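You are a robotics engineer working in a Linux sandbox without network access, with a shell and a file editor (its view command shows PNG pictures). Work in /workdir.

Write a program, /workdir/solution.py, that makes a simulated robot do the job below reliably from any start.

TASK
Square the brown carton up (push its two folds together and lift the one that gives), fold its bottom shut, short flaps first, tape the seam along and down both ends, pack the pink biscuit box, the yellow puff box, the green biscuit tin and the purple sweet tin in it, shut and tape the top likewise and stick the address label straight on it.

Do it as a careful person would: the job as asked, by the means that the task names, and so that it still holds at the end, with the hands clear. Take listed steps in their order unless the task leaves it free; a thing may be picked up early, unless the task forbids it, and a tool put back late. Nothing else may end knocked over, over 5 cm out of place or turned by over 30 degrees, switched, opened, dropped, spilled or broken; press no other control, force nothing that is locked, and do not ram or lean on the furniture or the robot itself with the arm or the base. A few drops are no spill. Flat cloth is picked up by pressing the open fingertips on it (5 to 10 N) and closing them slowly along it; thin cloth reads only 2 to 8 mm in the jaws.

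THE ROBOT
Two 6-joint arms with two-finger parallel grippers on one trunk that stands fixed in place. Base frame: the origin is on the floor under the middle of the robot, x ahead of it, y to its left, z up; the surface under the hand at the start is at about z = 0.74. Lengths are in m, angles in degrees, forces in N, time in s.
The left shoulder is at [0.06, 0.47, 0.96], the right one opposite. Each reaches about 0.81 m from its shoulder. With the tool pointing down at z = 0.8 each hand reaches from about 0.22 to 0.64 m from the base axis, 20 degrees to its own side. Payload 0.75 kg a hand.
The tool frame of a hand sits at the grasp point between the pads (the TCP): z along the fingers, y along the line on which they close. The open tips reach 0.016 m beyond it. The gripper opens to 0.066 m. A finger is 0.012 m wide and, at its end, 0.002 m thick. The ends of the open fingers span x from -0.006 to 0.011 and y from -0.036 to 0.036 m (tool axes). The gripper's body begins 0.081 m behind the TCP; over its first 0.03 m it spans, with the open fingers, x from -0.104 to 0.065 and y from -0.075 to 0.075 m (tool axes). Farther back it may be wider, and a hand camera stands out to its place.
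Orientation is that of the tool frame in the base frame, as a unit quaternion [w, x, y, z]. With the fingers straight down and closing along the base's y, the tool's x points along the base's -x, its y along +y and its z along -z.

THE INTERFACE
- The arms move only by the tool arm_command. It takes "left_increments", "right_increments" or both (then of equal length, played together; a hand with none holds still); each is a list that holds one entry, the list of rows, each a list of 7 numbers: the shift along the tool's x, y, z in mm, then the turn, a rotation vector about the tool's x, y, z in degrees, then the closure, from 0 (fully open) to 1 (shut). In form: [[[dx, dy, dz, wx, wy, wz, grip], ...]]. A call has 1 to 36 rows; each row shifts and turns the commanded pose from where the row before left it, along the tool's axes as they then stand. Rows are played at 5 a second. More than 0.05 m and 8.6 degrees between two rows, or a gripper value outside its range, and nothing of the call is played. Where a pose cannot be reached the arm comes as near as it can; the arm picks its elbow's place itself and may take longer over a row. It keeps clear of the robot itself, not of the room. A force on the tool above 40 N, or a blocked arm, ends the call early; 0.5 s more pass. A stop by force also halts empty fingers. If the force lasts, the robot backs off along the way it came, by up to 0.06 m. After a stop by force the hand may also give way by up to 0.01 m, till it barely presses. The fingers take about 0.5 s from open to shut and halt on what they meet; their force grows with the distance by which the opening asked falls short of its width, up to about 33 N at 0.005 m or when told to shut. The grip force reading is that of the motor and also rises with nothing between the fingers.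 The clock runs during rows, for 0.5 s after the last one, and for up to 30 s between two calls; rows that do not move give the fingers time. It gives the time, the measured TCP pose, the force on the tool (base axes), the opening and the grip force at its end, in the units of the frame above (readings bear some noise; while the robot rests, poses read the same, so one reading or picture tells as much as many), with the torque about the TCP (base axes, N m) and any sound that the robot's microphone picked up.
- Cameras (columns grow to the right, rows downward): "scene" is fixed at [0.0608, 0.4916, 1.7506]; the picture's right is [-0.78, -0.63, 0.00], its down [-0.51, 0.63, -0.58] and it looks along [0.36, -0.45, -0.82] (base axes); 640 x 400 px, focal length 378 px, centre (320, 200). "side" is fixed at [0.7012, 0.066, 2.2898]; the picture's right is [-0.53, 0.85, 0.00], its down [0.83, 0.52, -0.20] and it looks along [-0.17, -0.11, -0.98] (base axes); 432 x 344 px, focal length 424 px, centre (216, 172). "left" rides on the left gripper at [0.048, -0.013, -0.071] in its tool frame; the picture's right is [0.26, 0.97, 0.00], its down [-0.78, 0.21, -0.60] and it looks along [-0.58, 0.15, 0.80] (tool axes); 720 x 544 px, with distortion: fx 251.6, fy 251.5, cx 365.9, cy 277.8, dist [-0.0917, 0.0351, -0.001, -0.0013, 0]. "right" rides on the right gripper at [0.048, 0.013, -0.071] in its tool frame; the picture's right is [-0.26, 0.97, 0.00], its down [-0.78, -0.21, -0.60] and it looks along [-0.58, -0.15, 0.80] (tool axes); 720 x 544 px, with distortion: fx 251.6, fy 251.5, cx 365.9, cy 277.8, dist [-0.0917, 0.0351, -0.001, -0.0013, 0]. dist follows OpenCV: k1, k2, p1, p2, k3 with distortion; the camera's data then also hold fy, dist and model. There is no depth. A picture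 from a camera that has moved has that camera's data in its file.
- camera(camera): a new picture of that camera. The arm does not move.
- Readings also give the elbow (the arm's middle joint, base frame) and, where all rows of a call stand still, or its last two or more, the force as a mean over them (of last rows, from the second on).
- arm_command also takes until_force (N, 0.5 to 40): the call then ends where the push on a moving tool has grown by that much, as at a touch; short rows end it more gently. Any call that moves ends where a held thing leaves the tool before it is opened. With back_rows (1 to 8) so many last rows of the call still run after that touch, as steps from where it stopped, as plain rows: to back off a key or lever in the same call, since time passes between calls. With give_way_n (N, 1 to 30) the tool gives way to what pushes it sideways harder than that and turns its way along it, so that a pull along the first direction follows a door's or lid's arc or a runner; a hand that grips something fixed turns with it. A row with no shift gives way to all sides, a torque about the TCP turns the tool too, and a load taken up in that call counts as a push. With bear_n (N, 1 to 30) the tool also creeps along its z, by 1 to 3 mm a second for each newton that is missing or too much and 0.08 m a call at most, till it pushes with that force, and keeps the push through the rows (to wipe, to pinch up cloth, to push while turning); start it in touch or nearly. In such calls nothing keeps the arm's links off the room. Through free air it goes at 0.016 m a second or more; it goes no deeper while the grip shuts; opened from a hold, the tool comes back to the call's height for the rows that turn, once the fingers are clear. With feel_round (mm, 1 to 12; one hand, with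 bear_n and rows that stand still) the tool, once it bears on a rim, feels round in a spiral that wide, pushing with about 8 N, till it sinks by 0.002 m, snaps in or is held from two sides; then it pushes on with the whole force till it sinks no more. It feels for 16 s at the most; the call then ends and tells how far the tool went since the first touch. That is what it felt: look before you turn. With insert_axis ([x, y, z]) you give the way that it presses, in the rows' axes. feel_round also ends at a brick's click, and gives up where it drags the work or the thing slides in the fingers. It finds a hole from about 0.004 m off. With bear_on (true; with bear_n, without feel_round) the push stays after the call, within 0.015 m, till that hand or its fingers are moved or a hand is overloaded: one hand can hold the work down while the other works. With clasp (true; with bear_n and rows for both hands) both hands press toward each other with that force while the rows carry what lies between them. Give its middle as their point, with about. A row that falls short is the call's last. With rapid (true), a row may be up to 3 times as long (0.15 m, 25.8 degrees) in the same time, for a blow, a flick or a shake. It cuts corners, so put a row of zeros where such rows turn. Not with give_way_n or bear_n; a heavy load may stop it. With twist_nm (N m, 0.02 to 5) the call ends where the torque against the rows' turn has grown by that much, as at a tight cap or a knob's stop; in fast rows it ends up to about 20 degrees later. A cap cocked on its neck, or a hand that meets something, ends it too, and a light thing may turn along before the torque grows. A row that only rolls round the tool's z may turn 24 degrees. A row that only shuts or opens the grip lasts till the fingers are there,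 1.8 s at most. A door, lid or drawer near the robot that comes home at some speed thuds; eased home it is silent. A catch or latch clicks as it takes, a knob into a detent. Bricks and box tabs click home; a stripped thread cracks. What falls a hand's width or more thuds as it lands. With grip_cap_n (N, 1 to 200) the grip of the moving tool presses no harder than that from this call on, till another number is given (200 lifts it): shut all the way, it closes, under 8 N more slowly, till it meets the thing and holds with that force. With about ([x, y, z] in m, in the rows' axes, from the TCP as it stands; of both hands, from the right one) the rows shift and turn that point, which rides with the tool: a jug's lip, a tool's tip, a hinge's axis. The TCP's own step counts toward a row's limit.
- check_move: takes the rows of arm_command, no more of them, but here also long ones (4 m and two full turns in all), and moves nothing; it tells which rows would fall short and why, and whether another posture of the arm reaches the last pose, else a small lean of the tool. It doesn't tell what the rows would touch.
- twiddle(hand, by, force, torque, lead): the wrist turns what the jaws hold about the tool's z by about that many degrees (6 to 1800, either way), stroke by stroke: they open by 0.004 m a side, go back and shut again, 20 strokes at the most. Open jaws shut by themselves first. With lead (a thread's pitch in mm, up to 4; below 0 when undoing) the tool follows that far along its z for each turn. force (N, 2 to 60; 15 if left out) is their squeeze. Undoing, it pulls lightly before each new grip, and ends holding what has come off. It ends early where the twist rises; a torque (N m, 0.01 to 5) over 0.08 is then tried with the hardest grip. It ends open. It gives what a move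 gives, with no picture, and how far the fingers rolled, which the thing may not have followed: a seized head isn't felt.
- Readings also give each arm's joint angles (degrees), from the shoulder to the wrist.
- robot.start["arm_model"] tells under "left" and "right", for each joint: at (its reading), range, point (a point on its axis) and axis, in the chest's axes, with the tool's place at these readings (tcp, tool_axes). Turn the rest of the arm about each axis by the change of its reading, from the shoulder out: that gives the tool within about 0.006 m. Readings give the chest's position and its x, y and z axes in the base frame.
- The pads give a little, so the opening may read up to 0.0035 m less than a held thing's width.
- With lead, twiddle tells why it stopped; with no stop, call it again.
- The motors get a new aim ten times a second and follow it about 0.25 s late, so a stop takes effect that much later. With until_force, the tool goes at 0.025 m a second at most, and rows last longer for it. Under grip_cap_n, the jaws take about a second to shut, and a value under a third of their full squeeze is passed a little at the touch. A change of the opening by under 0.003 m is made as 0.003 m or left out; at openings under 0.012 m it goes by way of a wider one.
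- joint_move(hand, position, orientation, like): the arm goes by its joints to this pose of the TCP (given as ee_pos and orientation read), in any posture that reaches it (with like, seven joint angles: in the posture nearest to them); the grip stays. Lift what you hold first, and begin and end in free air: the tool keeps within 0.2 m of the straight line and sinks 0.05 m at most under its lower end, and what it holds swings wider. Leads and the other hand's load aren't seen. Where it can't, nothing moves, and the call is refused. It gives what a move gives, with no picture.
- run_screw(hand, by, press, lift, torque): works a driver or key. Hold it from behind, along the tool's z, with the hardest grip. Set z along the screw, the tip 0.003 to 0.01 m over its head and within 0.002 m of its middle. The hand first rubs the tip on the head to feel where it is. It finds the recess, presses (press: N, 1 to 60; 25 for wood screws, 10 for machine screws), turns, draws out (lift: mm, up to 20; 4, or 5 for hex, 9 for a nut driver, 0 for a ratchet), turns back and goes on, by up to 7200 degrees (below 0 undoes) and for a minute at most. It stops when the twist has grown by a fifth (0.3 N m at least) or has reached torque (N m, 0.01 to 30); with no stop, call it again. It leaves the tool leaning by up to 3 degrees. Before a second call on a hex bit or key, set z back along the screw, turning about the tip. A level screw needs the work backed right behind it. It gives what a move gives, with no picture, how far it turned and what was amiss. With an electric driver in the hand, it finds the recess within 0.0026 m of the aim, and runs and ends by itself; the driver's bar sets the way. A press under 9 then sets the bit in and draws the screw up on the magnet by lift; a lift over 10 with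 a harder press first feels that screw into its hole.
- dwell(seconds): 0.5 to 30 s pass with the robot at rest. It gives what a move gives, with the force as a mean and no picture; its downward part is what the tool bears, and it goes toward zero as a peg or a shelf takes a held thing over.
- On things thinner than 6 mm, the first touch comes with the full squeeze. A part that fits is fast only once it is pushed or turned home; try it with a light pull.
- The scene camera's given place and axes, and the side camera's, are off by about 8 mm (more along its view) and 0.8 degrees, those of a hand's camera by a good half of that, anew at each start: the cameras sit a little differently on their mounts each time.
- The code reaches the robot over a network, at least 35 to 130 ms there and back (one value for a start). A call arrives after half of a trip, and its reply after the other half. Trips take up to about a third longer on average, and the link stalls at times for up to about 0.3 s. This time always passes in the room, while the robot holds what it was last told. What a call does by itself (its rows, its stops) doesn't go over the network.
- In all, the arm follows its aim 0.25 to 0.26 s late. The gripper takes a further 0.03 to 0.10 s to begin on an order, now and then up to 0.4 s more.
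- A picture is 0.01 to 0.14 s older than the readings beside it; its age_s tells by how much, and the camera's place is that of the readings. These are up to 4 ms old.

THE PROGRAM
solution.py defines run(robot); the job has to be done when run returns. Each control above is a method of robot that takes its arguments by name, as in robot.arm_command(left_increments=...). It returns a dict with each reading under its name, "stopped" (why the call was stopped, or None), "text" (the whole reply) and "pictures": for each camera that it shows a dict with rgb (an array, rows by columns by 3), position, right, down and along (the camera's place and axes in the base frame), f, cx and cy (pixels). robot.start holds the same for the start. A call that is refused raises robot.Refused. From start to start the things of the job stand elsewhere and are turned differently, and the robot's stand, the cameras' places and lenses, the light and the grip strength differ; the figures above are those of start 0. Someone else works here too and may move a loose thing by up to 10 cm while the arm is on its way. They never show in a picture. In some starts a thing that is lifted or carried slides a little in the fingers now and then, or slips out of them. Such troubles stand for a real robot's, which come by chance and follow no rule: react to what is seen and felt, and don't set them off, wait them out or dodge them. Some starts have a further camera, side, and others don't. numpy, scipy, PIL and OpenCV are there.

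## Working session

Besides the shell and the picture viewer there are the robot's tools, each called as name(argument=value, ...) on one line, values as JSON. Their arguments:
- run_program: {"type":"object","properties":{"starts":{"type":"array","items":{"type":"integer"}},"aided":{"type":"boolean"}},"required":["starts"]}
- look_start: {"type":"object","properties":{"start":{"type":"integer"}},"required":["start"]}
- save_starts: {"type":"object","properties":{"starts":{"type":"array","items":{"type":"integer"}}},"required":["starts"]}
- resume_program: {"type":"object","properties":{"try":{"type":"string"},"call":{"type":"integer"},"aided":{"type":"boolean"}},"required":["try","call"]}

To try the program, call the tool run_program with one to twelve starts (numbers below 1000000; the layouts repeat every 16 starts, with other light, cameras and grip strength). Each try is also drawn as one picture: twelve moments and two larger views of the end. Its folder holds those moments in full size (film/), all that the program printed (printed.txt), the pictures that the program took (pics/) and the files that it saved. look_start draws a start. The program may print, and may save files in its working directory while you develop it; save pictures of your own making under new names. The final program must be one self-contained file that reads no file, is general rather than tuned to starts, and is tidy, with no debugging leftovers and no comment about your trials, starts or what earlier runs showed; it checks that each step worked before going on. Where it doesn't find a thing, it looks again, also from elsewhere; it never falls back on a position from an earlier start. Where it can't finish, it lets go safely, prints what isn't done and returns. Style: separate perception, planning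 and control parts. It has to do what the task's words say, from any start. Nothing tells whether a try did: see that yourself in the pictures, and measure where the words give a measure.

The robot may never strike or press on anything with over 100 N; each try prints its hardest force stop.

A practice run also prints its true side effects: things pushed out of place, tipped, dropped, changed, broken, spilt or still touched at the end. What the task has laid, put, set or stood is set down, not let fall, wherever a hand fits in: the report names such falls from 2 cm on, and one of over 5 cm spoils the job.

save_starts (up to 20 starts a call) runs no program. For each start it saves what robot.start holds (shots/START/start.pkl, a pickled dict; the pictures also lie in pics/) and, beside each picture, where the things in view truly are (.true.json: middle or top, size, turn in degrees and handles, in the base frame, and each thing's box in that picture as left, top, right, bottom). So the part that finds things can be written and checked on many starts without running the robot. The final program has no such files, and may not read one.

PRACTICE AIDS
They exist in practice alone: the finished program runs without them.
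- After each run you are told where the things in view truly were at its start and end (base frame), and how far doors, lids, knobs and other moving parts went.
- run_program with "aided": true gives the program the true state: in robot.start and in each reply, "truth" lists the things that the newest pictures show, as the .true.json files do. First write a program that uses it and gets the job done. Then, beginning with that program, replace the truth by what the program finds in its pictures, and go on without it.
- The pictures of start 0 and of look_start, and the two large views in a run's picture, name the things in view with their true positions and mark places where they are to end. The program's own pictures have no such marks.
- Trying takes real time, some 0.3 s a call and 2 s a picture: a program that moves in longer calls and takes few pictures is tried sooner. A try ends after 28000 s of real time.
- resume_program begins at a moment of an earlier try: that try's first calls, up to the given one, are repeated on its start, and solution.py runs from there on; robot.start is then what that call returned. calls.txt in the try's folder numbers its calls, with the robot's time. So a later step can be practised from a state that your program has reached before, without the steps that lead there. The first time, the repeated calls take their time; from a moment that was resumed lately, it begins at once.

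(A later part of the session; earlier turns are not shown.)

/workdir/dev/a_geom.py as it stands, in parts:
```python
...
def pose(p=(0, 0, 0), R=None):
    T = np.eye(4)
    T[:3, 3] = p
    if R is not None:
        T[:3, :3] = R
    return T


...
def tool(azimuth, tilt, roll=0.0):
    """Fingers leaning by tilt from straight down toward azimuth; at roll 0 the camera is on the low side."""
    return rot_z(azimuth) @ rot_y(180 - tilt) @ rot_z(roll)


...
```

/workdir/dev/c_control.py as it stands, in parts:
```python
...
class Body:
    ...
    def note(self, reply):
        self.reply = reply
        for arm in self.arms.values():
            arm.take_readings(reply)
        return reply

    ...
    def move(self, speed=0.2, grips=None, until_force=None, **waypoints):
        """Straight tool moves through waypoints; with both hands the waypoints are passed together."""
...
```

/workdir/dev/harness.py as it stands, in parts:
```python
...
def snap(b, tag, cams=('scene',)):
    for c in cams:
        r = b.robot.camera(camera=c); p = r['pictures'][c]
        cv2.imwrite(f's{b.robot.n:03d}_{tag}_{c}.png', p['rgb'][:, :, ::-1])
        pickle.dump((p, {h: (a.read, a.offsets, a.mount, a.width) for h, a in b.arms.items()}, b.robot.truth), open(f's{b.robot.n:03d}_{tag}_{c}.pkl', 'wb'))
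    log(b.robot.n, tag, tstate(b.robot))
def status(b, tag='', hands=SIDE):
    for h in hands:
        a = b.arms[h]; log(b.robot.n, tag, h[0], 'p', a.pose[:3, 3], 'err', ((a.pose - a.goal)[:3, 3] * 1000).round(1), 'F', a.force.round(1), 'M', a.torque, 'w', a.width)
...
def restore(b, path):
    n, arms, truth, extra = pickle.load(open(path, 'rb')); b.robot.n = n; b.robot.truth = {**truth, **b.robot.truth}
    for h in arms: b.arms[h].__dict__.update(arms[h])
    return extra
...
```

View /workdir/v/a.png

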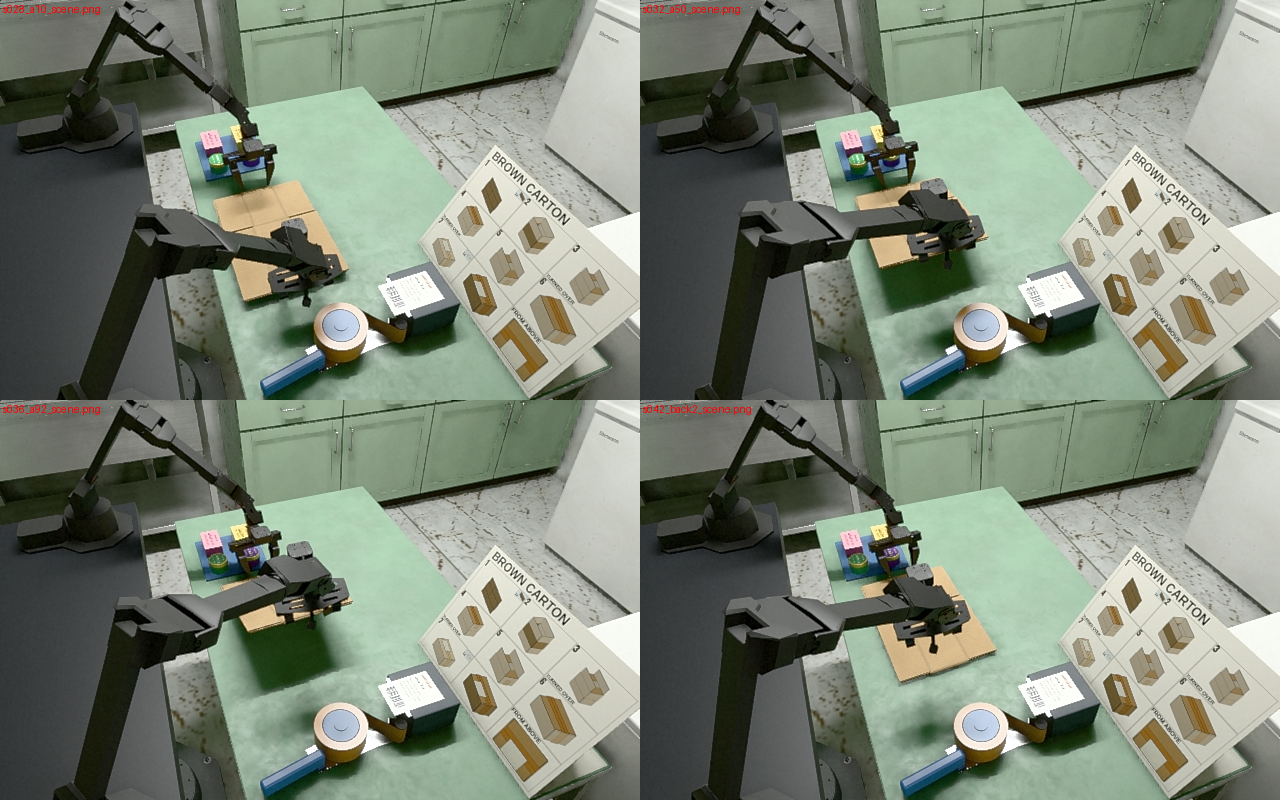

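```bash
cd /workdir; ls; ls dev runs; cat dev/a_geom.py
```

```text
__pycache__
dev
pics
runs
shots
solution.py
start0
v
dev:
a_geom.py
base0.py
c_control.py
cal.pkl
cal0.py
cal1.py
cal2.py
cal3.py
dv.py
e1.py
fr.py
fr2.py
harness.py
last
mk
mont.py
t1.py

runs:
002_start2
003_start2
004_start10
004_start12
004_start2
004_start3
005_start2
006_start2
006_start5
007_start2
008_start2
009_start2
import numpy as np
import cv2
from scipy.ndimage import map_coordinates
from scipy.optimize import least_squares
from scipy.spatial.transform import Rotation

# ======================================================================
# Geometry and kinematics
# ======================================================================

X, Y, Z = np.eye(3)
SIDE = {"left": 1, "right": -1}
TABLE = 0.74
JOINT_RANGE = np.array([[-175, 175], [-104, 70], [2, 178], [-175, 175], [-105, 126], [-175, 175]], float)
UPPER_ARM, UPPER_ARM_BEND = np.hypot(0.3, 0.06), np.arctan2(0.06, 0.3)
FOREARM, HAND_LENGTH = 0.3, 0.2
TIP = 0.016


class Trouble(Exception):
    """A step of the job cannot be done or did not work."""


def unit(v):
    v = np.asarray(v, float)
    return v / np.linalg.norm(v)


def sind(deg):
    return np.sin(np.radians(deg))


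def cosd(deg):
    return np.cos(np.radians(deg))


def wrap(deg, period=360.0):
    return (deg + period / 2) % period - period / 2


def heading(v):
    return np.degrees(np.arctan2(v[1], v[0]))


def rot_x(deg):
    c, s = cosd(deg), sind(deg)
    return np.array([[1, 0, 0], [0, c, -s], [0, s, c]])


def rot_y(deg):
    c, s = cosd(deg), sind(deg)
    return np.array([[c, 0, s], [0, 1, 0], [-s, 0, c]])


def rot_z(deg):
    c, s = cosd(deg), sind(deg)
    return np.array([[c, -s, 0], [s, c, 0], [0, 0, 1]])


def rot_vec(degrees):
    return cv2.Rodrigues(np.radians(np.asarray(degrees, float)))[0]


def turn_of(R):
    """Rotation vector of a matrix, in degrees."""
    return np.degrees(Rotation.from_matrix(R).as_rotvec())


def pose(p=(0, 0, 0), R=None):
    T = np.eye(4)
    T[:3, 3] = p
    if R is not None:
        T[:3, :3] = R
    return T


def flat_pose(x, y, yaw, z=TABLE):
    return pose((x, y, z), rot_z(yaw))


def small_pose(v):
    """Pose from a shift in mm and a rotation vector in degrees."""
    return pose(np.asarray(v[:3]) / 1000, rot_vec(v[3:6]))


def inv(T):
    return pose(-T[:3, :3].T @ T[:3, 3], T[:3, :3].T)


def at(T, points):
    return np.asarray(points, float) @ T[:3, :3].T + T[:3, 3]


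def shifted(T, d):
    return pose(T[:3, 3] + np.asarray(d, float), T[:3, :3])


def about(point, R):
    """The motion that turns by R about a point."""
    point = np.asarray(point, float)
    return pose(point - R @ point, R)


def blend(A, B, t):
    R = A[:3, :3] @ rot_vec(turn_of(A[:3, :3].T @ B[:3, :3]) * t)
    return pose(A[:3, 3] * (1 - t) + B[:3, 3] * t, R)


def square_up(R):
    u, _, v = np.linalg.svd(R)
    return u @ v


def tool(azimuth, tilt, roll=0.0):
    """Fingers leaning by tilt from straight down toward azimuth; at roll 0 the camera is on the low side."""
    return rot_z(azimuth) @ rot_y(180 - tilt) @ rot_z(roll)


def tip_pose(point, R):
    """The tool pose that has the middle of the fingertips at a point."""
    return pose(np.asarray(point, float) - TIP * R[:, 2], R)


def shoulder(hand):
    return np.array([0.06, 0.47 * SIDE[hand], 0.96])


def arm_frames(hand, q):
    """Shoulder, elbow, wrist and TCP, and the frame after each joint."""
    s = SIDE[hand]
    R1 = rot_z(-s * q[0])
    R2 = R1 @ rot_y(q[1])
    R3 = R2 @ rot_y(q[2])
    R4 = R3 @ rot_z(-s * q[3])
    R5 = R4 @ rot_y(q[4])
    R6 = R5 @ rot_z(-s * q[5])
    elbow = shoulder(hand) + R2 @ (0.06, 0, 0.3)
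    wrist = elbow + FOREARM * R3[:, 2]
    return (shoulder(hand), elbow, wrist, wrist + HAND_LENGTH * R6[:, 2]), (R1, R2, R3, R4, R5, R6)


def forward(hand, q):
    points, frames = arm_frames(hand, q)
    return pose(points[3], frames[5])


def inverse(hand, T, near=None):
    """Joint angles for a tool pose (the wrist posture closest to near), or None if it is too far."""
    s, R = SIDE[hand], T[:3, :3]
    w = T[:3, 3] - HAND_LENGTH * R[:, 2] - shoulder(hand)
    c = (w @ w - UPPER_ARM ** 2 - FOREARM ** 2) / (2 * UPPER_ARM * FOREARM)
    if abs(c) > 1:
        return None
    bend = np.arccos(c)
    lean = np.arctan2(np.hypot(w[0], w[1]), w[2]) - np.arctan2(FOREARM * np.sin(bend), UPPER_ARM + FOREARM * c)
    swing, lift, elbow = heading(w), np.degrees(lean - UPPER_ARM_BEND), np.degrees(bend + UPPER_ARM_BEND)
    M = (rot_z(swing) @ rot_y(lift + elbow)).T @ R
    pitch = np.degrees(np.arccos(np.clip(M[2, 2], -1, 1)))
    found = [np.array([-s * swing, lift, elbow, -s * heading(k * M[:2, 2]), k * pitch,
                       -s * heading((-k * M[2, 0], k * M[2, 1]))]) for k in (1, -1)]
    return found[0] if near is None else min(found, key=lambda q: np.abs(q - near).sum())


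def room_in_joints(q):
    """Degrees to the nearest joint limit; a nearly straight elbow counts as one."""
    if q is None:
        return -90.0
    return float(min(np.min(q - JOINT_RANGE[:, 0]), np.min(JOINT_RANGE[:, 1] - q), q[2] - 18))


def jacobian(hand, q):
    (p0, p1, p2, p3), R = arm_frames(hand, q)
    s = SIDE[hand]
    axes = np.array([-s * R[0][:, 2], R[1][:, 1], R[2][:, 1], -s * R[3][:, 2], R[4][:, 1], -s * R[5][:, 2]])
    return np.vstack([np.cross(axes, p3 - np.array([p0, p0, p1, p2, p2, p2])).T, axes.T])


def gravity_torques(hand, q, load):
    """Joint torques from the arm's weight and a load (mass, place in the tool frame)."""
    (p0, p1, p2, p3), R = arm_frames(hand, q)
    J = jacobian(hand, q)
    masses = [(0.8, (p0 + p1) / 2 + 0.05 * R[1][:, 2], 2), (0.7, (p1 + p2) / 2, 3),
              (0.75, p2 + R[5] @ (-0.01, 0, 0.09), 6), (load[0], p3 + R[5] @ load[1], 6)]
    torques = np.zeros(6)
    for mass, centre, joints in masses:
        weight = -9.81 * mass * Z
        torques[:joints] += (J.T @ np.r_[weight, np.cross(centre - p3, weight)])[:joints]
    return torques
```

```bash
cd /workdir; cat dev/c_control.py; cat dev/harness.py; cat dev/e1.py; cat dev/mk dev/last
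```

```text
# ======================================================================
# Control
# ======================================================================

ROW_TIME, ROW_SHIFT, ROW_TURN, CALL_ROWS = 0.2, 0.042, 7.0, 36
FULL_OPENING = 0.066
JOINT_GIVE = np.array([0.2, 0.14, 0.15, 0.55, 0.55, 1.0])     # degrees per N m
JOINT_PLAY = np.array([0.06, 0.27, 0.27, 0.1, 0.17, 0.12])    # degrees, from friction
PLAY_PER_TORQUE = np.array([0, 0.06, 0, 0, 0, 0])
NO_LOAD = (0.0, np.zeros(3))
OPEN, SHUT = 0.0, 1.0


def closure(opening):
    return float(np.clip(1 - opening / FULL_OPENING, 0, 1))


def camera_mount(hand):
    s = SIDE[hand]
    axes = [[0.256 * s, -0.776, -0.5763], [0.9666, 0.2063 * s, 0.152 * s], [0.001 * s, -0.596, 0.803]]
    return pose((0.048, -0.0133 * s, -0.0707), square_up(np.array(axes)))


class Arm:
    """One arm: its calibration, its last readings and the command that it holds."""

    def __init__(self, hand):
        self.hand = hand
        self.offsets = np.zeros(6)
        self.mount = camera_mount(hand)
        self.read = None
        self.aim = None
        self.command = None
        self.lean = np.zeros(6)
        self.grip = OPEN
        self.load = NO_LOAD
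        self.width = FULL_OPENING
        self.force = np.zeros(3)

    def take_readings(self, reply):
        joints = np.array(reply[self.hand + "_joint angles"], float)[[0, 1, 3, 4, 5, 6]]
        J = jacobian(self.hand, joints)[:3]
        miss = np.array(reply[self.hand + "_ee_pos"]) - forward(self.hand, joints)[:3, 3]
        self.read = joints + np.degrees(J.T @ np.linalg.solve(J @ J.T + 0.01 * np.eye(3), miss))
        self.width = reply[self.hand + "_width"]
        self.force = np.array(reply.get(self.hand + "_mean force") or reply[self.hand + "_wrist_force"], float)
        self.torque = np.array(reply[self.hand + "_ft_torque"], float)

    @property
    def joints(self):
        return self.read + self.offsets

    @property
    def pose(self):
        return forward(self.hand, self.joints)

    @property
    def goal(self):
        return forward(self.hand, self.aim)

    def command_for(self, q, lean):
        """The pose to command so that the soft joints come to rest at q."""
        torques = gravity_torques(self.hand, q, self.load)
        play = JOINT_PLAY + PLAY_PER_TORQUE * np.abs(torques)
        return forward(self.hand, q - self.offsets - JOINT_GIVE * torques + play * lean)

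    def joints_along(self, poses):
        q, path = self.aim, []
        for T in poses:
            q = inverse(self.hand, T, q)
            if room_in_joints(None if q is None else q - self.offsets) < 0:
                raise Trouble(f"the {self.hand} hand cannot reach {np.round(T[:3, 3], 3)}")
            path.append(q)
        return path


def row_between(A, B, grip):
    D = inv(A) @ B
    return [*(D[:3, 3] * 1000).tolist(), *turn_of(D[:3, :3]).tolist(), float(grip)]


def rows_needed(A, B, speed):
    """How many rows the step takes at a speed in m/s; turns are slowed in proportion."""
    step = min(ROW_SHIFT, speed * ROW_TIME)
    turn = min(ROW_TURN, 1.5 + 250 * step)
    return max(np.linalg.norm(B[:3, 3] - A[:3, 3]) / step, np.linalg.norm(turn_of(A[:3, :3].T @ B[:3, :3])) / turn)


class Body:
    """Both arms and the link to the robot."""

    def __init__(self, robot):
        self.robot = robot
        self.arms = {hand: Arm(hand) for hand in SIDE}
        self.note(robot.start)

    def note(self, reply):
        self.reply = reply
        for arm in self.arms.values():
            arm.take_readings(reply)
        return reply

    def place(self, hand, T):
        """Go to a pose by a joint move, after which the commanded pose is known exactly."""
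        arm = self.arms[hand]
        q = inverse(hand, T, arm.joints)
        lean = np.clip((q - arm.joints) / 0.3, -1, 1)
        command = arm.command_for(q, lean)
        x, y, z, w = Rotation.from_matrix(command[:3, :3]).as_quat()
        like = np.insert(q - arm.offsets, 2, 0.0)
        self.note(self.robot.joint_move(hand=hand, position=command[:3, 3].tolist(),
                                        orientation=[w, x, y, z], like=like.tolist()))
        arm.aim, arm.lean, arm.command = q, lean, command

    def play(self, paths, grips=None, **options):
        """Play joint paths, one entry a row. Returns why they were stopped, or None."""
        count = max(len(path) for path in paths.values())
        steps = {}
        for hand, path in paths.items():
            arm = self.arms[hand]
            grip = (grips or {}).get(hand, arm.grip)
            grip = [grip] * count if np.isscalar(grip) else list(grip) + [grip[-1]] * count
            q, lean, steps[hand] = arm.aim, arm.lean, []
            for i in range(count):
                ahead = path[min(i, len(path) - 1)]
                lean, q = np.clip(lean + (ahead - q) / 0.15, -1, 1), ahead
                steps[hand].append((q, lean, arm.command_for(q, lean), grip[i]))
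        steps = self.split_long_rows(steps)
        count = len(next(iter(steps.values())))
        size = int(np.ceil(count / np.ceil(count / CALL_ROWS)))
        for first in range(0, count, size):
            stopped = self.send({hand: s[first:first + size] for hand, s in steps.items()}, options)
            if stopped:
                return stopped
        return None

    def split_long_rows(self, steps):
        before = {hand: (arm.aim, arm.lean, arm.command, arm.grip) for hand, arm in self.arms.items()}
        result = {hand: [] for hand in steps}
        for row in zip(*steps.values()):
            pairs = {hand: (before[hand], step) for hand, step in zip(steps, row)}
            parts = int(max(rows_needed(a[2], b[2], 1.0) for a, b in pairs.values()) / 1.17) + 1
            for hand, (a, b) in pairs.items():
                for t in np.arange(1, parts + 1) / parts:
                    result[hand].append((a[0] + (b[0] - a[0]) * t, b[1], blend(a[2], b[2], t), b[3]))
                before[hand] = b
        return result

    def send(self, steps, options):
        rows = {}
        for hand, part in steps.items():
            commands = [self.arms[hand].command] + [step[2] for step in part]
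            rows[hand + "_increments"] = [[row_between(A, step[2], step[3]) for A, step in zip(commands, part)]]
        reply = self.note(self.robot.arm_command(**rows, **options))
        stopped = reply["stopped"]
        for hand, part in steps.items():
            arm = self.arms[hand]
            if stopped:
                self.follow_stop(arm, part, stopped)
            else:
                arm.aim, arm.lean, arm.command, arm.grip = part[-1]
        return stopped

    def follow_stop(self, arm, part, why):
        """Work out where a stop has left the commanded pose."""
        measured = forward(arm.hand, arm.read)
        digits = why.split("row ")[1].split()[0].strip(":,;") if "row " in why else ""
        row = min(int(digits), len(part)) - 1 if digits.isdigit() else len(part) - 1
        arm.grip, arm.lean = part[row][3], part[row][1]
        if "row's line" in why:
            line = [arm.command] + [step[2] for step in part]
            along = [blend(line[row], line[row + 1], t) for t in np.linspace(-2, 1, 61)]
            arm.command = min(along, key=lambda T: np.linalg.norm(T[:3, 3] - measured[:3, 3]))
        else:
            arm.command = measured
        arm.aim = arm.joints

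    def move(self, speed=0.2, grips=None, until_force=None, **waypoints):
        """Straight tool moves through waypoints; with both hands the waypoints are passed together."""
        waypoints = {hand: [w] if isinstance(w, np.ndarray) else list(w) for hand, w in waypoints.items()}
        last = {hand: self.arms[hand].goal for hand in waypoints}
        legs = [{hand: w[min(i, len(w) - 1)] for hand, w in waypoints.items()}
                for i in range(max(len(w) for w in waypoints.values()))]
        ends = [last] + legs
        lengths = [max(1e-6, *(rows_needed(a[h], b[h], speed) for h in a)) for a, b in zip(ends, legs)]
        lengths = [np.ceil(n) if n > 1.5 else n for n in lengths]
        marks = np.r_[0, np.cumsum(lengths)]
        poses = {hand: [] for hand in waypoints}
        for s in np.linspace(0, marks[-1], max(1, int(np.ceil(marks[-1] - 1e-3))) + 1)[1:]:
            i = min(len(legs) - 1, int(np.searchsorted(marks, s) - 1))
            for hand in poses:
                poses[hand].append(blend(ends[i][hand], legs[i][hand], (s - marks[i]) / lengths[i]))
        paths = {hand: self.arms[hand].joints_along(p) for hand, p in poses.items()}
        return self.play(paths, grips, **({"until_force": until_force} if until_force else {}))

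    def swing(self, grips=None, **targets):
        """Free moves that are straight in the joints."""
        ends = {hand: inverse(hand, T) if T.ndim == 2 else T for hand, T in targets.items()}
        if any(room_in_joints(q) < 0 for q in ends.values()):
            raise Trouble("a pose is out of reach")
        count = 1
        for hand, q in ends.items():
            start = self.arms[hand].aim
            poses = [forward(hand, start + (q - start) * t) for t in np.linspace(0, 1, 9)]
            count = max(count, int(8 * max(rows_needed(A, B, 1.0) for A, B in zip(poses, poses[1:]))) + 1)
        return self.play({hand: [self.arms[hand].aim + (q - self.arms[hand].aim) * (i + 1) / count for i in range(count)]
                          for hand, q in ends.items()}, grips)

    def hold(self, rows=1, cap=None, **grips):
        """Stand still and work the fingers."""
        return self.play({hand: [self.arms[hand].aim] * rows for hand in grips}, grips,
                         **({"grip_cap_n": cap} if cap else {}))


# ---- development harness (not part of the final program)
import pickle, os, sys, time, traceback, json
np.set_printoptions(precision=3, suppress=True, linewidth=220)
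LOG = open('log.txt', 'w')
def log(*a): print(*a, file=LOG, flush=True)
class Tap:
    def __init__(s, robot): s.r = robot; s.start = robot.start; s.Refused = robot.Refused; s.n = 0; s.truth = {}; s.clock = robot.start.get('clock', 0); s.see(robot.start)
    def see(s, r):
        s.clock = r.get('clock', s.clock)
        for t in r.get('truth') or []: s.truth[t['name']] = dict(t, at=s.clock)
    def __getattr__(s, name):
        def f(**k):
            r = getattr(s.r, name)(**k); s.n += 1; s.see(r)
            extra = [l for l in r['text'].split('\n') if not l.startswith(('left_', 'right_', 'chest', 'clock', 'right joints', 'left joints', 'stops so far', 'taken'))]
            if extra: log('   !', s.n, r.get('clock'), ' | '.join(extra)[:330])
            return r
        return f
def tstate(tap):
    T = tap.truth; c = T.get('brown carton', {}); s = f"carton {c.get('centre')} yaw {c.get('yaw')} tilt {c.get('tilt')} "
    for n, t in sorted(T.items()):
        if 'now' in t: s += ''.join(w[0] for w in n.split()[2:]) + ('=' if t['at'] >= tap.clock - 0.01 else '~') + f"{t['now']:.0f} "
    return s
def snap(b, tag, cams=('scene',)):
    for c in cams:
        r = b.robot.camera(camera=c); p = r['pictures'][c]
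        cv2.imwrite(f's{b.robot.n:03d}_{tag}_{c}.png', p['rgb'][:, :, ::-1])
        pickle.dump((p, {h: (a.read, a.offsets, a.mount, a.width) for h, a in b.arms.items()}, b.robot.truth), open(f's{b.robot.n:03d}_{tag}_{c}.pkl', 'wb'))
    log(b.robot.n, tag, tstate(b.robot))
def status(b, tag='', hands=SIDE):
    for h in hands:
        a = b.arms[h]; log(b.robot.n, tag, h[0], 'p', a.pose[:3, 3], 'err', ((a.pose - a.goal)[:3, 3] * 1000).round(1), 'F', a.force.round(1), 'M', a.torque, 'w', a.width)
def save(b, tag, **extra):
    pickle.dump((b.robot.n, {h: a.__dict__ for h, a in b.arms.items()}, b.robot.truth, extra), open(f'state_{tag}.pkl', 'wb')); log('== saved', tag, 'call', b.robot.n)
def restore(b, path):
    n, arms, truth, extra = pickle.load(open(path, 'rb')); b.robot.n = n; b.robot.truth = {**truth, **b.robot.truth}
    for h in arms: b.arms[h].__dict__.update(arms[h])
    return extra
CAL = {2: {'left': ([1.36, .45, -.21, -4.33, .06, -2.65], [2.86, 2.88, 3.28, -.21, .06, .06]), 'right': ([-.95, .35, -.5, 1.15, 1.65, -.18], [-2.67, 3.84, 7.05, .62, 0, .02])}}
def known(b, st=2):
    for h, a in b.arms.items(): a.offsets = np.array(CAL[st][h][0]); a.mount = camera_mount(h) @ small_pose(CAL[st][h][1])
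def run(robot):
    b = Body(Tap(robot))
    try: experiment(b)
    except Exception: log(traceback.format_exc()); print('EXC')
def cp(point,R,c): return pose(np.asarray(point)-R@np.asarray(c),R)
def experiment(b):
    restore(b,'../007_start2/state_low.pkl')
    Rl=tool(-90,25); Rr=tool(90,25); C=(-0.003,0,0.017)
    b.move(0.02,left=cp((0.45,0.157,0.7462),Rl,C),right=cp((0.45,-0.2215,0.7465),Rr,C))
    for y in (-0.212,-0.209,-0.206):
        b.move(0.02,right=cp((0.45,y,0.7465),Rr,C)); b.hold(2,right=0); status(b,'push')
    snap(b,'push',['right','scene'])
    def arc(t,r=0.141,R=Rr): return cp((0.45,-0.065-r*cosd(t),0.7415+r*sind(t)),R,C)
    last=2
    for t in (10,25,50,75,92):
        b.move(0.05,right=[arc(a) for a in np.linspace(last,t,5)[1:]]); last=t; status(b,f'a{t}'); snap(b,f'a{t}',['scene'])
    snap(b,'up',['right','left']); save(b,'up')
    b.move(0.05,right=[arc(a) for a in np.linspace(last,50,5)[1:]]); snap(b,'back')
    b.hold(10,right=0); snap(b,'back2')
#!/bin/bash
cd /workdir/dev; cat a_geom.py $(ls b_*.py 2>/dev/null) c_control.py $(ls d_*.py 2>/dev/null) harness.py $1 > ../solution.py; python3 -m py_compile ../solution.py
#!/bin/bash
cd /workdir/runs; d=$(ls -d [0-9]*/|sort|tail -1); cd $d; echo $d; cat log.txt; [ $# -gt 0 ] && python3 /workdir/dev/mont.py $(for p in $1; do ls $p; done) -g 0.75 -r ${@:2}
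```

```bash
cd /workdir; cat runs/009_start2/log.txt; cat runs/009_start2/calls.txt | tail -30; cat dev/dv.py dev/mont.py
```

```text
20 push l p [0.45  0.167 0.759] err [ 0.2  0.4 -1.2] F [-4.   2.4  1.8] M [-0.03 -0.05  0.05] w 0.0657
20 push r p [ 0.45  -0.225  0.76 ] err [-0.  -2.9 -1. ] F [-3.9 -2.9  1.9] M [0.03 0.11 0.06] w 0.066
22 push l p [0.45  0.167 0.759] err [ 0.4  0.4 -1.3] F [-3.5  2.8  2.6] M [-0.01  0.    0.  ] w 0.0657
22 push r p [ 0.452 -0.225  0.759] err [ 1.6 -5.7 -1.6] F [-3.8 -4.1  1.9] M [-0.01  0.08  0.07] w 0.066
24 push l p [0.451 0.168 0.759] err [ 0.8  0.8 -1.2] F [-3.5  3.3  3. ] M [ 0.01 -0.03 -0.01] w 0.0657
24 push r p [ 0.453 -0.224  0.758] err [ 2.5 -8.3 -2.2] F [-3.9 -4.7  2.2] M [0.04 0.13 0.05] w 0.066
26 push carton [0.45, 0.047, 0.742] yaw -90.0 tilt 0 bbf~0 btf=0 bw=178 fbf~0 ftf=0 lbf=0 ltf=0 lw=2 rbf=-0 rtf=-0 rw=2 
27 a10 l p [0.451 0.168 0.759] err [ 1.5  1.5 -1.5] F [-4.5  3.8  3. ] M [ 0.01  0.   -0.02] w 0.0657
27 a10 r p [ 0.453 -0.223  0.776] err [ 2.7 -9.1 -4.1] F [-0.4 -3.2 -3.4] M [ 0.   -0.13  0.02] w 0.066
28 a10 carton [0.451, 0.048, 0.746] yaw -90.0 tilt 2 bbf~0 btf~0 bw=178 fbf~0 ftf=0 lbf=0 ltf=0 lw=2 rbf=-0 rtf=-0 rw=2 
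29 a25 l p [0.452 0.169 0.759] err [ 1.6  2.3 -1.4] F [-4.4  4.6  4.3] M [ 0.02 -0.01 -0.02] w 0.0657
29 a25 r p [ 0.457 -0.218  0.81 ] err [  6.6 -15.8  -5. ] F [-0.6 -4.7 -2.7] M [-0.03 -0.05  0.04] w 0.066
30 a25 carton [0.45, 0.049, 0.756] yaw -90.0 tilt 8 bbf~0 btf=0 bw=178 fbf~0 ftf=0 lbf=0 ltf=0 lw=2 rbf=-0 rtf=-0 rw=2 
31 a50 l p [0.458 0.179 0.759] err [ 7.7 12.  -1.3] F [-4.4  9.6  7.5] M [ 0.05  0.17 -0.14] w 0.0657
31 a50 r p [ 0.467 -0.198  0.859] err [ 17.2 -32.1  -4.6] F [ -0.2 -12.8   0.9] M [-0.16 -0.05  0.45] w 0.066
32 a50 carton [0.457, 0.062, 0.771] yaw -90.0 tilt 15 bbf~0 btf=0 bw=178 fbf~0 ftf=0 lbf=0 ltf=0 lw=2 rbf=-0 rtf=-0 rw=2 
   ! 33 42.2 stopped in row 8 (right hand): the arm was blocked (hand on something outside); the commanded pose is now the measured one
33 a75 l p [0.468 0.194 0.76 ] err [18.2 27.  -0.4] F [-1.9  1.4  4.4] M [-0.03 -0.2   0.12] w 0.0653
33 a75 r p [ 0.494 -0.175  0.89 ] err [0. 0. 0.] F [ 1.1 -0.3  0. ] M [-0.02  0.1   0.05] w 0.066
34 a75 carton [0.472, 0.08, 0.779] yaw -87.0 tilt 20 bbf~0 btf~0 bw=178 fbf=0 ftf=0 lbf=0 ltf=0 lw=2 rbf=-0 rtf=-0 rw=2 
   ! 35 45.5 stopped in row 13 (right hand): the arm was blocked (hand on something outside); the commanded pose is now the measured one
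35 a92 l p [0.483 0.222 0.76 ] err [33.4 55.2 -0.4] F [-2.   2.   4.5] M [-0.05  0.18  0.01] w 0.0657
35 a92 r p [ 0.504 -0.143  0.904] err [0. 0. 0.] F [ 5.3  1.3 -0.2] M [-0.08  0.05  0.07] w 0.066
36 a92 carton [0.485, 0.108, 0.783] yaw -88.0 tilt 22 bbf~0 btf~0 bw=177 fbf~0 ftf=0 lbf=0 ltf=0 lw=3 rbf=-0 rtf=-0 rw=3 
38 up carton [0.485, 0.108, 0.783] yaw -88.0 tilt 22 bbf~0 btf~0 bw=177 fbf~0 ftf=0 lbf=0 ltf=0 lw=3 rbf=-0 rtf=-0 rw=3 
== saved up call 38
40 back carton [0.487, 0.102, 0.742] yaw -87.0 tilt 0 bbf=0 btf~0 bw~177 fbf=0 ftf=0 lbf=0 ltf=0 lw=2 rbf=-0 rtf~-0 rw=2 
42 back2 carton [0.487, 0.102, 0.742] yaw -87.0 tilt 0 bbf=0 btf~0 bw~177 fbf=0 ftf=0 lbf=0 ltf=0 lw=2 rbf=-0 rtf~-0 rw=2 
13 26.3 s arm_command
14 27.4 s arm_command
15 27.5 s camera
16 27.6 s camera
17 27.7 s camera
18 29.1 s arm_command
19 30.2 s arm_command
20 31.2 s arm_command
21 32.0 s arm_command
22 33.0 s arm_command
23 33.8 s arm_command
24 34.7 s arm_command
25 34.8 s camera
26 34.9 s camera
27 35.9 s arm_command
28 35.9 s camera
29 37.3 s arm_command
30 37.4 s camera
31 39.6 s arm_command
32 39.6 s camera
33 42.2 s arm_command
34 42.3 s camera
35 45.5 s arm_command
36 45.6 s camera
37 45.7 s camera
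38 45.8 s camera
39 49.8 s arm_command
40 49.9 s camera
41 52.5 s arm_command
42 52.5 s camera
import pickle,glob,sys
exec(open('/workdir/dev/a_geom.py').read())
for f in sorted(glob.glob('/workdir/dev/b_*.py')): exec(open(f).read())
exec(open('/workdir/dev/c_control.py').read())
for f in sorted(glob.glob('/workdir/dev/d_*.py')): exec(open(f).read())
np.set_printoptions(precision=3,suppress=True,linewidth=200)
def proj(p,T,X):
    c=(np.asarray(X)-T[:3,3])@T[:3,:3]; x=c[...,0]/c[...,2]; y=c[...,1]/c[...,2]
    if 'dist' in p:
        k1,k2,p1,p2,k3=p['dist']; r=x*x+y*y; f=1+k1*r+k2*r*r
        x,y=x*f+2*p1*x*y+p2*(r+2*x*x), y*f+p1*(r+2*y*y)+2*p2*x*y
    u=np.stack([p['f']*x+p['cx'],p.get('fy',p['f'])*y+p['cy']],-1); u[c[...,2]<0.005]=-1e4; return u
def ortho_view(p,T,o,ex,ey,ra,rb,res,grid=0.01,gamma=0.55):
    a=np.arange(ra[0],ra[1],res); b=np.arange(rb[1],rb[0],-res)
    P=np.asarray(o)+a[None,:,None]*np.asarray(ex)+b[:,None,None]*np.asarray(ey); u=proj(p,T,P).astype(np.float32)
    im=cv2.remap(p['rgb'],u[...,0],u[...,1],cv2.INTER_CUBIC); im=(255*(im/255.)**gamma).astype(np.uint8); ov=im.copy()
    for g in np.arange(np.ceil(ra[0]/grid)*grid,ra[1],grid):
        x=int(round((g-ra[0])/res)); cv2.line(ov,(x,0),(x,len(b)),(255,0,0),1); cv2.putText(im,f'{g*1000:.0f}',(x+1,10),0,0.33,(255,255,0),1)
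    for g in np.arange(np.ceil(rb[0]/grid)*grid,rb[1],grid):
        y=int(round((rb[1]-g)/res)); cv2.line(ov,(0,y),(len(a),y),(255,0,0),1); cv2.putText(im,f'{g*1000:.0f}',(1,y-1),0,0.33,(255,255,0),1)
    return cv2.addWeighted(im,0.7,ov,0.3,0)
def show(ims,cols=3,out='/workdir/v/a.png'):
    h=max(i.shape[0] for i in ims);w=max(i.shape[1] for i in ims);cols=min(cols,len(ims)); W=np.zeros((h*-(-len(ims)//cols),w*cols,3),np.uint8)
    for k,i in enumerate(ims): W[k//cols*h:k//cols*h+i.shape[0],k%cols*w:k%cols*w+i.shape[1]]=i
    cv2.imwrite(out,W[:,:,::-1])
def load(pat):
    f=sorted(glob.glob('/workdir/runs/'+pat))[-1]; p,arms,truth=pickle.load(open(f,'rb')); c=f[:-4].split('_')[-1]
    tcp={h:forward(h,a[0]+a[1]) for h,a in arms.items()}
    T=tcp[c]@arms[c][2] if c in arms else pose(p['position'],square_up(np.c_[p['right'],p['down'],p['along']]))
    return p,T,tcp,truth
import sys
from PIL import Image, ImageDraw
def mont(files,out,cols=3,scale=1.0,rot=False,crop=None,gamma=1.0):
    ims=[]
    for f in files:
        im=Image.open(f).convert('RGB')
        if crop: im=im.crop(crop)
        if rot and ('left' in f.split('/')[-1] or 'right' in f.split('/')[-1]): im=im.rotate(180)
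        im=im.resize((int(im.width*scale),int(im.height*scale)),Image.LANCZOS)
        if gamma!=1: im=im.point(lambda v:int(255*(v/255)**gamma))
        ImageDraw.Draw(im).text((3,3),f.split('/')[-1],fill=(255,0,0))
        ims.append(im)
    w=max(i.width for i in ims);h=max(i.height for i in ims)
    cols=min(cols,len(ims))
    W=Image.new('RGB',(w*cols,h*((len(ims)+cols-1)//cols)))
    for i,im in enumerate(ims): W.paste(im,(w*(i%cols),h*(i//cols)))
    W.save(out)
if __name__=='__main__':
    import argparse
    a=argparse.ArgumentParser();a.add_argument('files',nargs='+');a.add_argument('-o',default='/workdir/v/a.png');a.add_argument('-c',type=int,default=3);a.add_argument('-s',type=float,default=1);a.add_argument('-r',action='store_true');a.add_argument('--crop');a.add_argument('-g',type=float,default=1)
    a=a.parse_args(); mont(a.files,a.o,a.c,a.s,a.r,tuple(map(int,a.crop.split(','))) if a.crop else None,a.g)
```

View /workdir/start0/pics/000_scene.png

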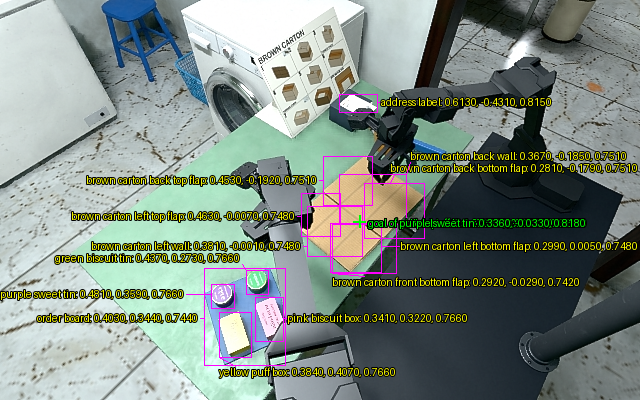

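```bash
cd /workdir/dev; cat > e2.py <<'E'
def cp(point,R,c): return pose(np.asarray(point)-R@np.asarray(c),R)
def experiment(b):
    restore(b,'../007_start2/state_low.pkl')
    Rl=tool(-90,25); Rr=tool(90,25); C=(-0.003,0,0.017)
    b.move(0.02,left=cp((0.45,0.156,0.7455),Rl,C),right=cp((0.45,-0.216,0.7455),Rr,C))
    status(b,'pre')
    for f in (8,14,20,26,30):
        z=[[[0,0,0,0,0,0,0]]*10]
        r=b.note(b.robot.arm_command(left_increments=z,right_increments=z,bear_n=f,clasp=True))
        status(b,f'clasp{f}'); snap(b,f'c{f}',['scene','right'])
        if b.robot.truth['brown carton right wall']['now']>15: break
E
./mk e2.py
```

```text
(no output)
```

resume_program(try="007_start2", call=17, aided=true)

```text
start 2: the program ran to its end; ended at 41 s after 16 calls; force stops 2, the hardest at 40 N; side effects: post carton is still touched; post carton right is still touched; post carton left is still touched; picture: runs/010_start2/film.png
truly, at the start (base frame, m): brown carton middle [0.45, 0.045, 0.742], turned -90.0 degrees; pink biscuit box middle [0.372, 0.39, 0.766], turned -90.0 degrees; brown carton inside top [0.407, 0.045, 0.818], turned -90.0 degrees; yellow puff box middle [0.468, 0.39, 0.766], turned -90.0 degrees; green biscuit tin middle [0.372, 0.282, 0.766], turned -90.0 degrees; purple sweet tin middle [0.468, 0.282, 0.766], turned -90.0 degrees; address label middle [0.654, -0.345, 0.815], turned -90.0 degrees; order board middle [0.42, 0.345, 0.744], turned -90.0 degrees; brown carton back bottom flap middle [0.363, -0.105, 0.751], turned to 0.0 degrees (shut 90.0, open 0.0); brown carton front bottom flap middle [0.363, 0.045, 0.742], turned to 0.0 degrees (shut 90.0, open 0.0); brown carton left bottom flap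 middle [0.367, 0.08, 0.748], turned to 0.0 degrees (shut 90.0, open 0.0); brown carton right bottom flap middle [0.367, -0.14, 0.744], turned to -0.0 degrees (shut 90.0, open 0.0); brown carton back wall middle [0.45, -0.105, 0.751], turned to 178.0 degrees (shut 90.0, open 0.0); brown carton left wall middle [0.45, 0.08, 0.748], turned to 2.0 degrees (shut 90.0, open 0.0); brown carton right wall middle [0.45, -0.14, 0.744], turned to 2.0 degrees (shut 90.0, open 0.0); brown carton back top flap middle [0.536, -0.105, 0.751], turned to 0.0 degrees (shut 90.0, open 0.0)
truly, at the end (base frame, m): brown carton middle [0.475, 0.041, 0.742], turned -90.0 degrees; pink biscuit box middle [0.372, 0.39, 0.766], turned -90.0 degrees; brown carton inside top [0.433, 0.041, 0.819], turned -90.0 degrees; yellow puff box middle [0.468, 0.39, 0.766], turned -90.0 degrees; green biscuit tin middle [0.372, 0.282, 0.766], turned -90.0 degrees; purple sweet tin middle [0.468, 0.282, 0.766], turned -90.0 degrees; address label middle [0.654, -0.345, 0.815], turned -90.0 degrees; brown carton left wall middle [0.475, 0.076, 0.749], turned to 2.0 degrees (shut 90.0, open 0.0); brown carton right wall middle [0.474, -0.144, 0.745], turned to 2.0 degrees (shut 90.0, open 0.0); brown carton right top flap middle [0.556, -0.144, 0.745], turned to -0.0 degrees (shut 90.0, open 0.0); brown carton left top flap middle [0.558, 0.076, 0.748], turned to 0.0 degrees (shut 90.0, open 0.0); brown carton back wall middle [0.474, -0.109, 0.752], turned to 178.0 degrees (shut 90.0, open 0.0); brown carton left bottom flap middle [0.393, 0.077, 0.75], turned to 0.0 degrees (shut 90.0, open 0.0); brown carton right bottom flap middle [0.391, -0.143, 0.746], turned to -0.0 degrees (shut 90.0, open 0.0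); blue tape gun middle [0.46, -0.37, 0.769], turned 10.0 degrees; brown carton back top flap middle [0.56, -0.109, 0.751], turned to 0.0 degrees (shut 90.0, open 0.0)
truly, parts that move: brown carton back bottom flap turns from 90 (shut) to 0 (open) degrees: 0 at the start, 0 to 0 on the way, 0 at the end; brown carton front bottom flap turns from 90 (shut) to 0 (open) degrees: 0 at the start, 0 to 0 on the way, 0 at the end; brown carton left bottom flap turns from 90 (shut) to 0 (open) degrees: 0 at the start, 0 to 0 on the way, 0 at the end; brown carton right bottom flap turns from 90 (shut) to 0 (open) degrees: -0 at the start, -0 to -0 on the way, -0 at the end; brown carton back wall turns from 90 (shut) to 0 (open) degrees: 178 at the start, 178 to 178 on the way, 178 at the end; brown carton left wall turns from 90 (shut) to 0 (open) degrees: 2 at the start, 2 to 2 on the way, 2 at the end; brown carton right wall turns from 90 (shut) to 0 (open) degrees: 2 at the start, 2 to 2 on the way, 2 at the end; brown carton back top flap turns from 90 (shut) to 0 (open) degrees: 0 at the start, 0 to 0 on the way, 0 at the end
```

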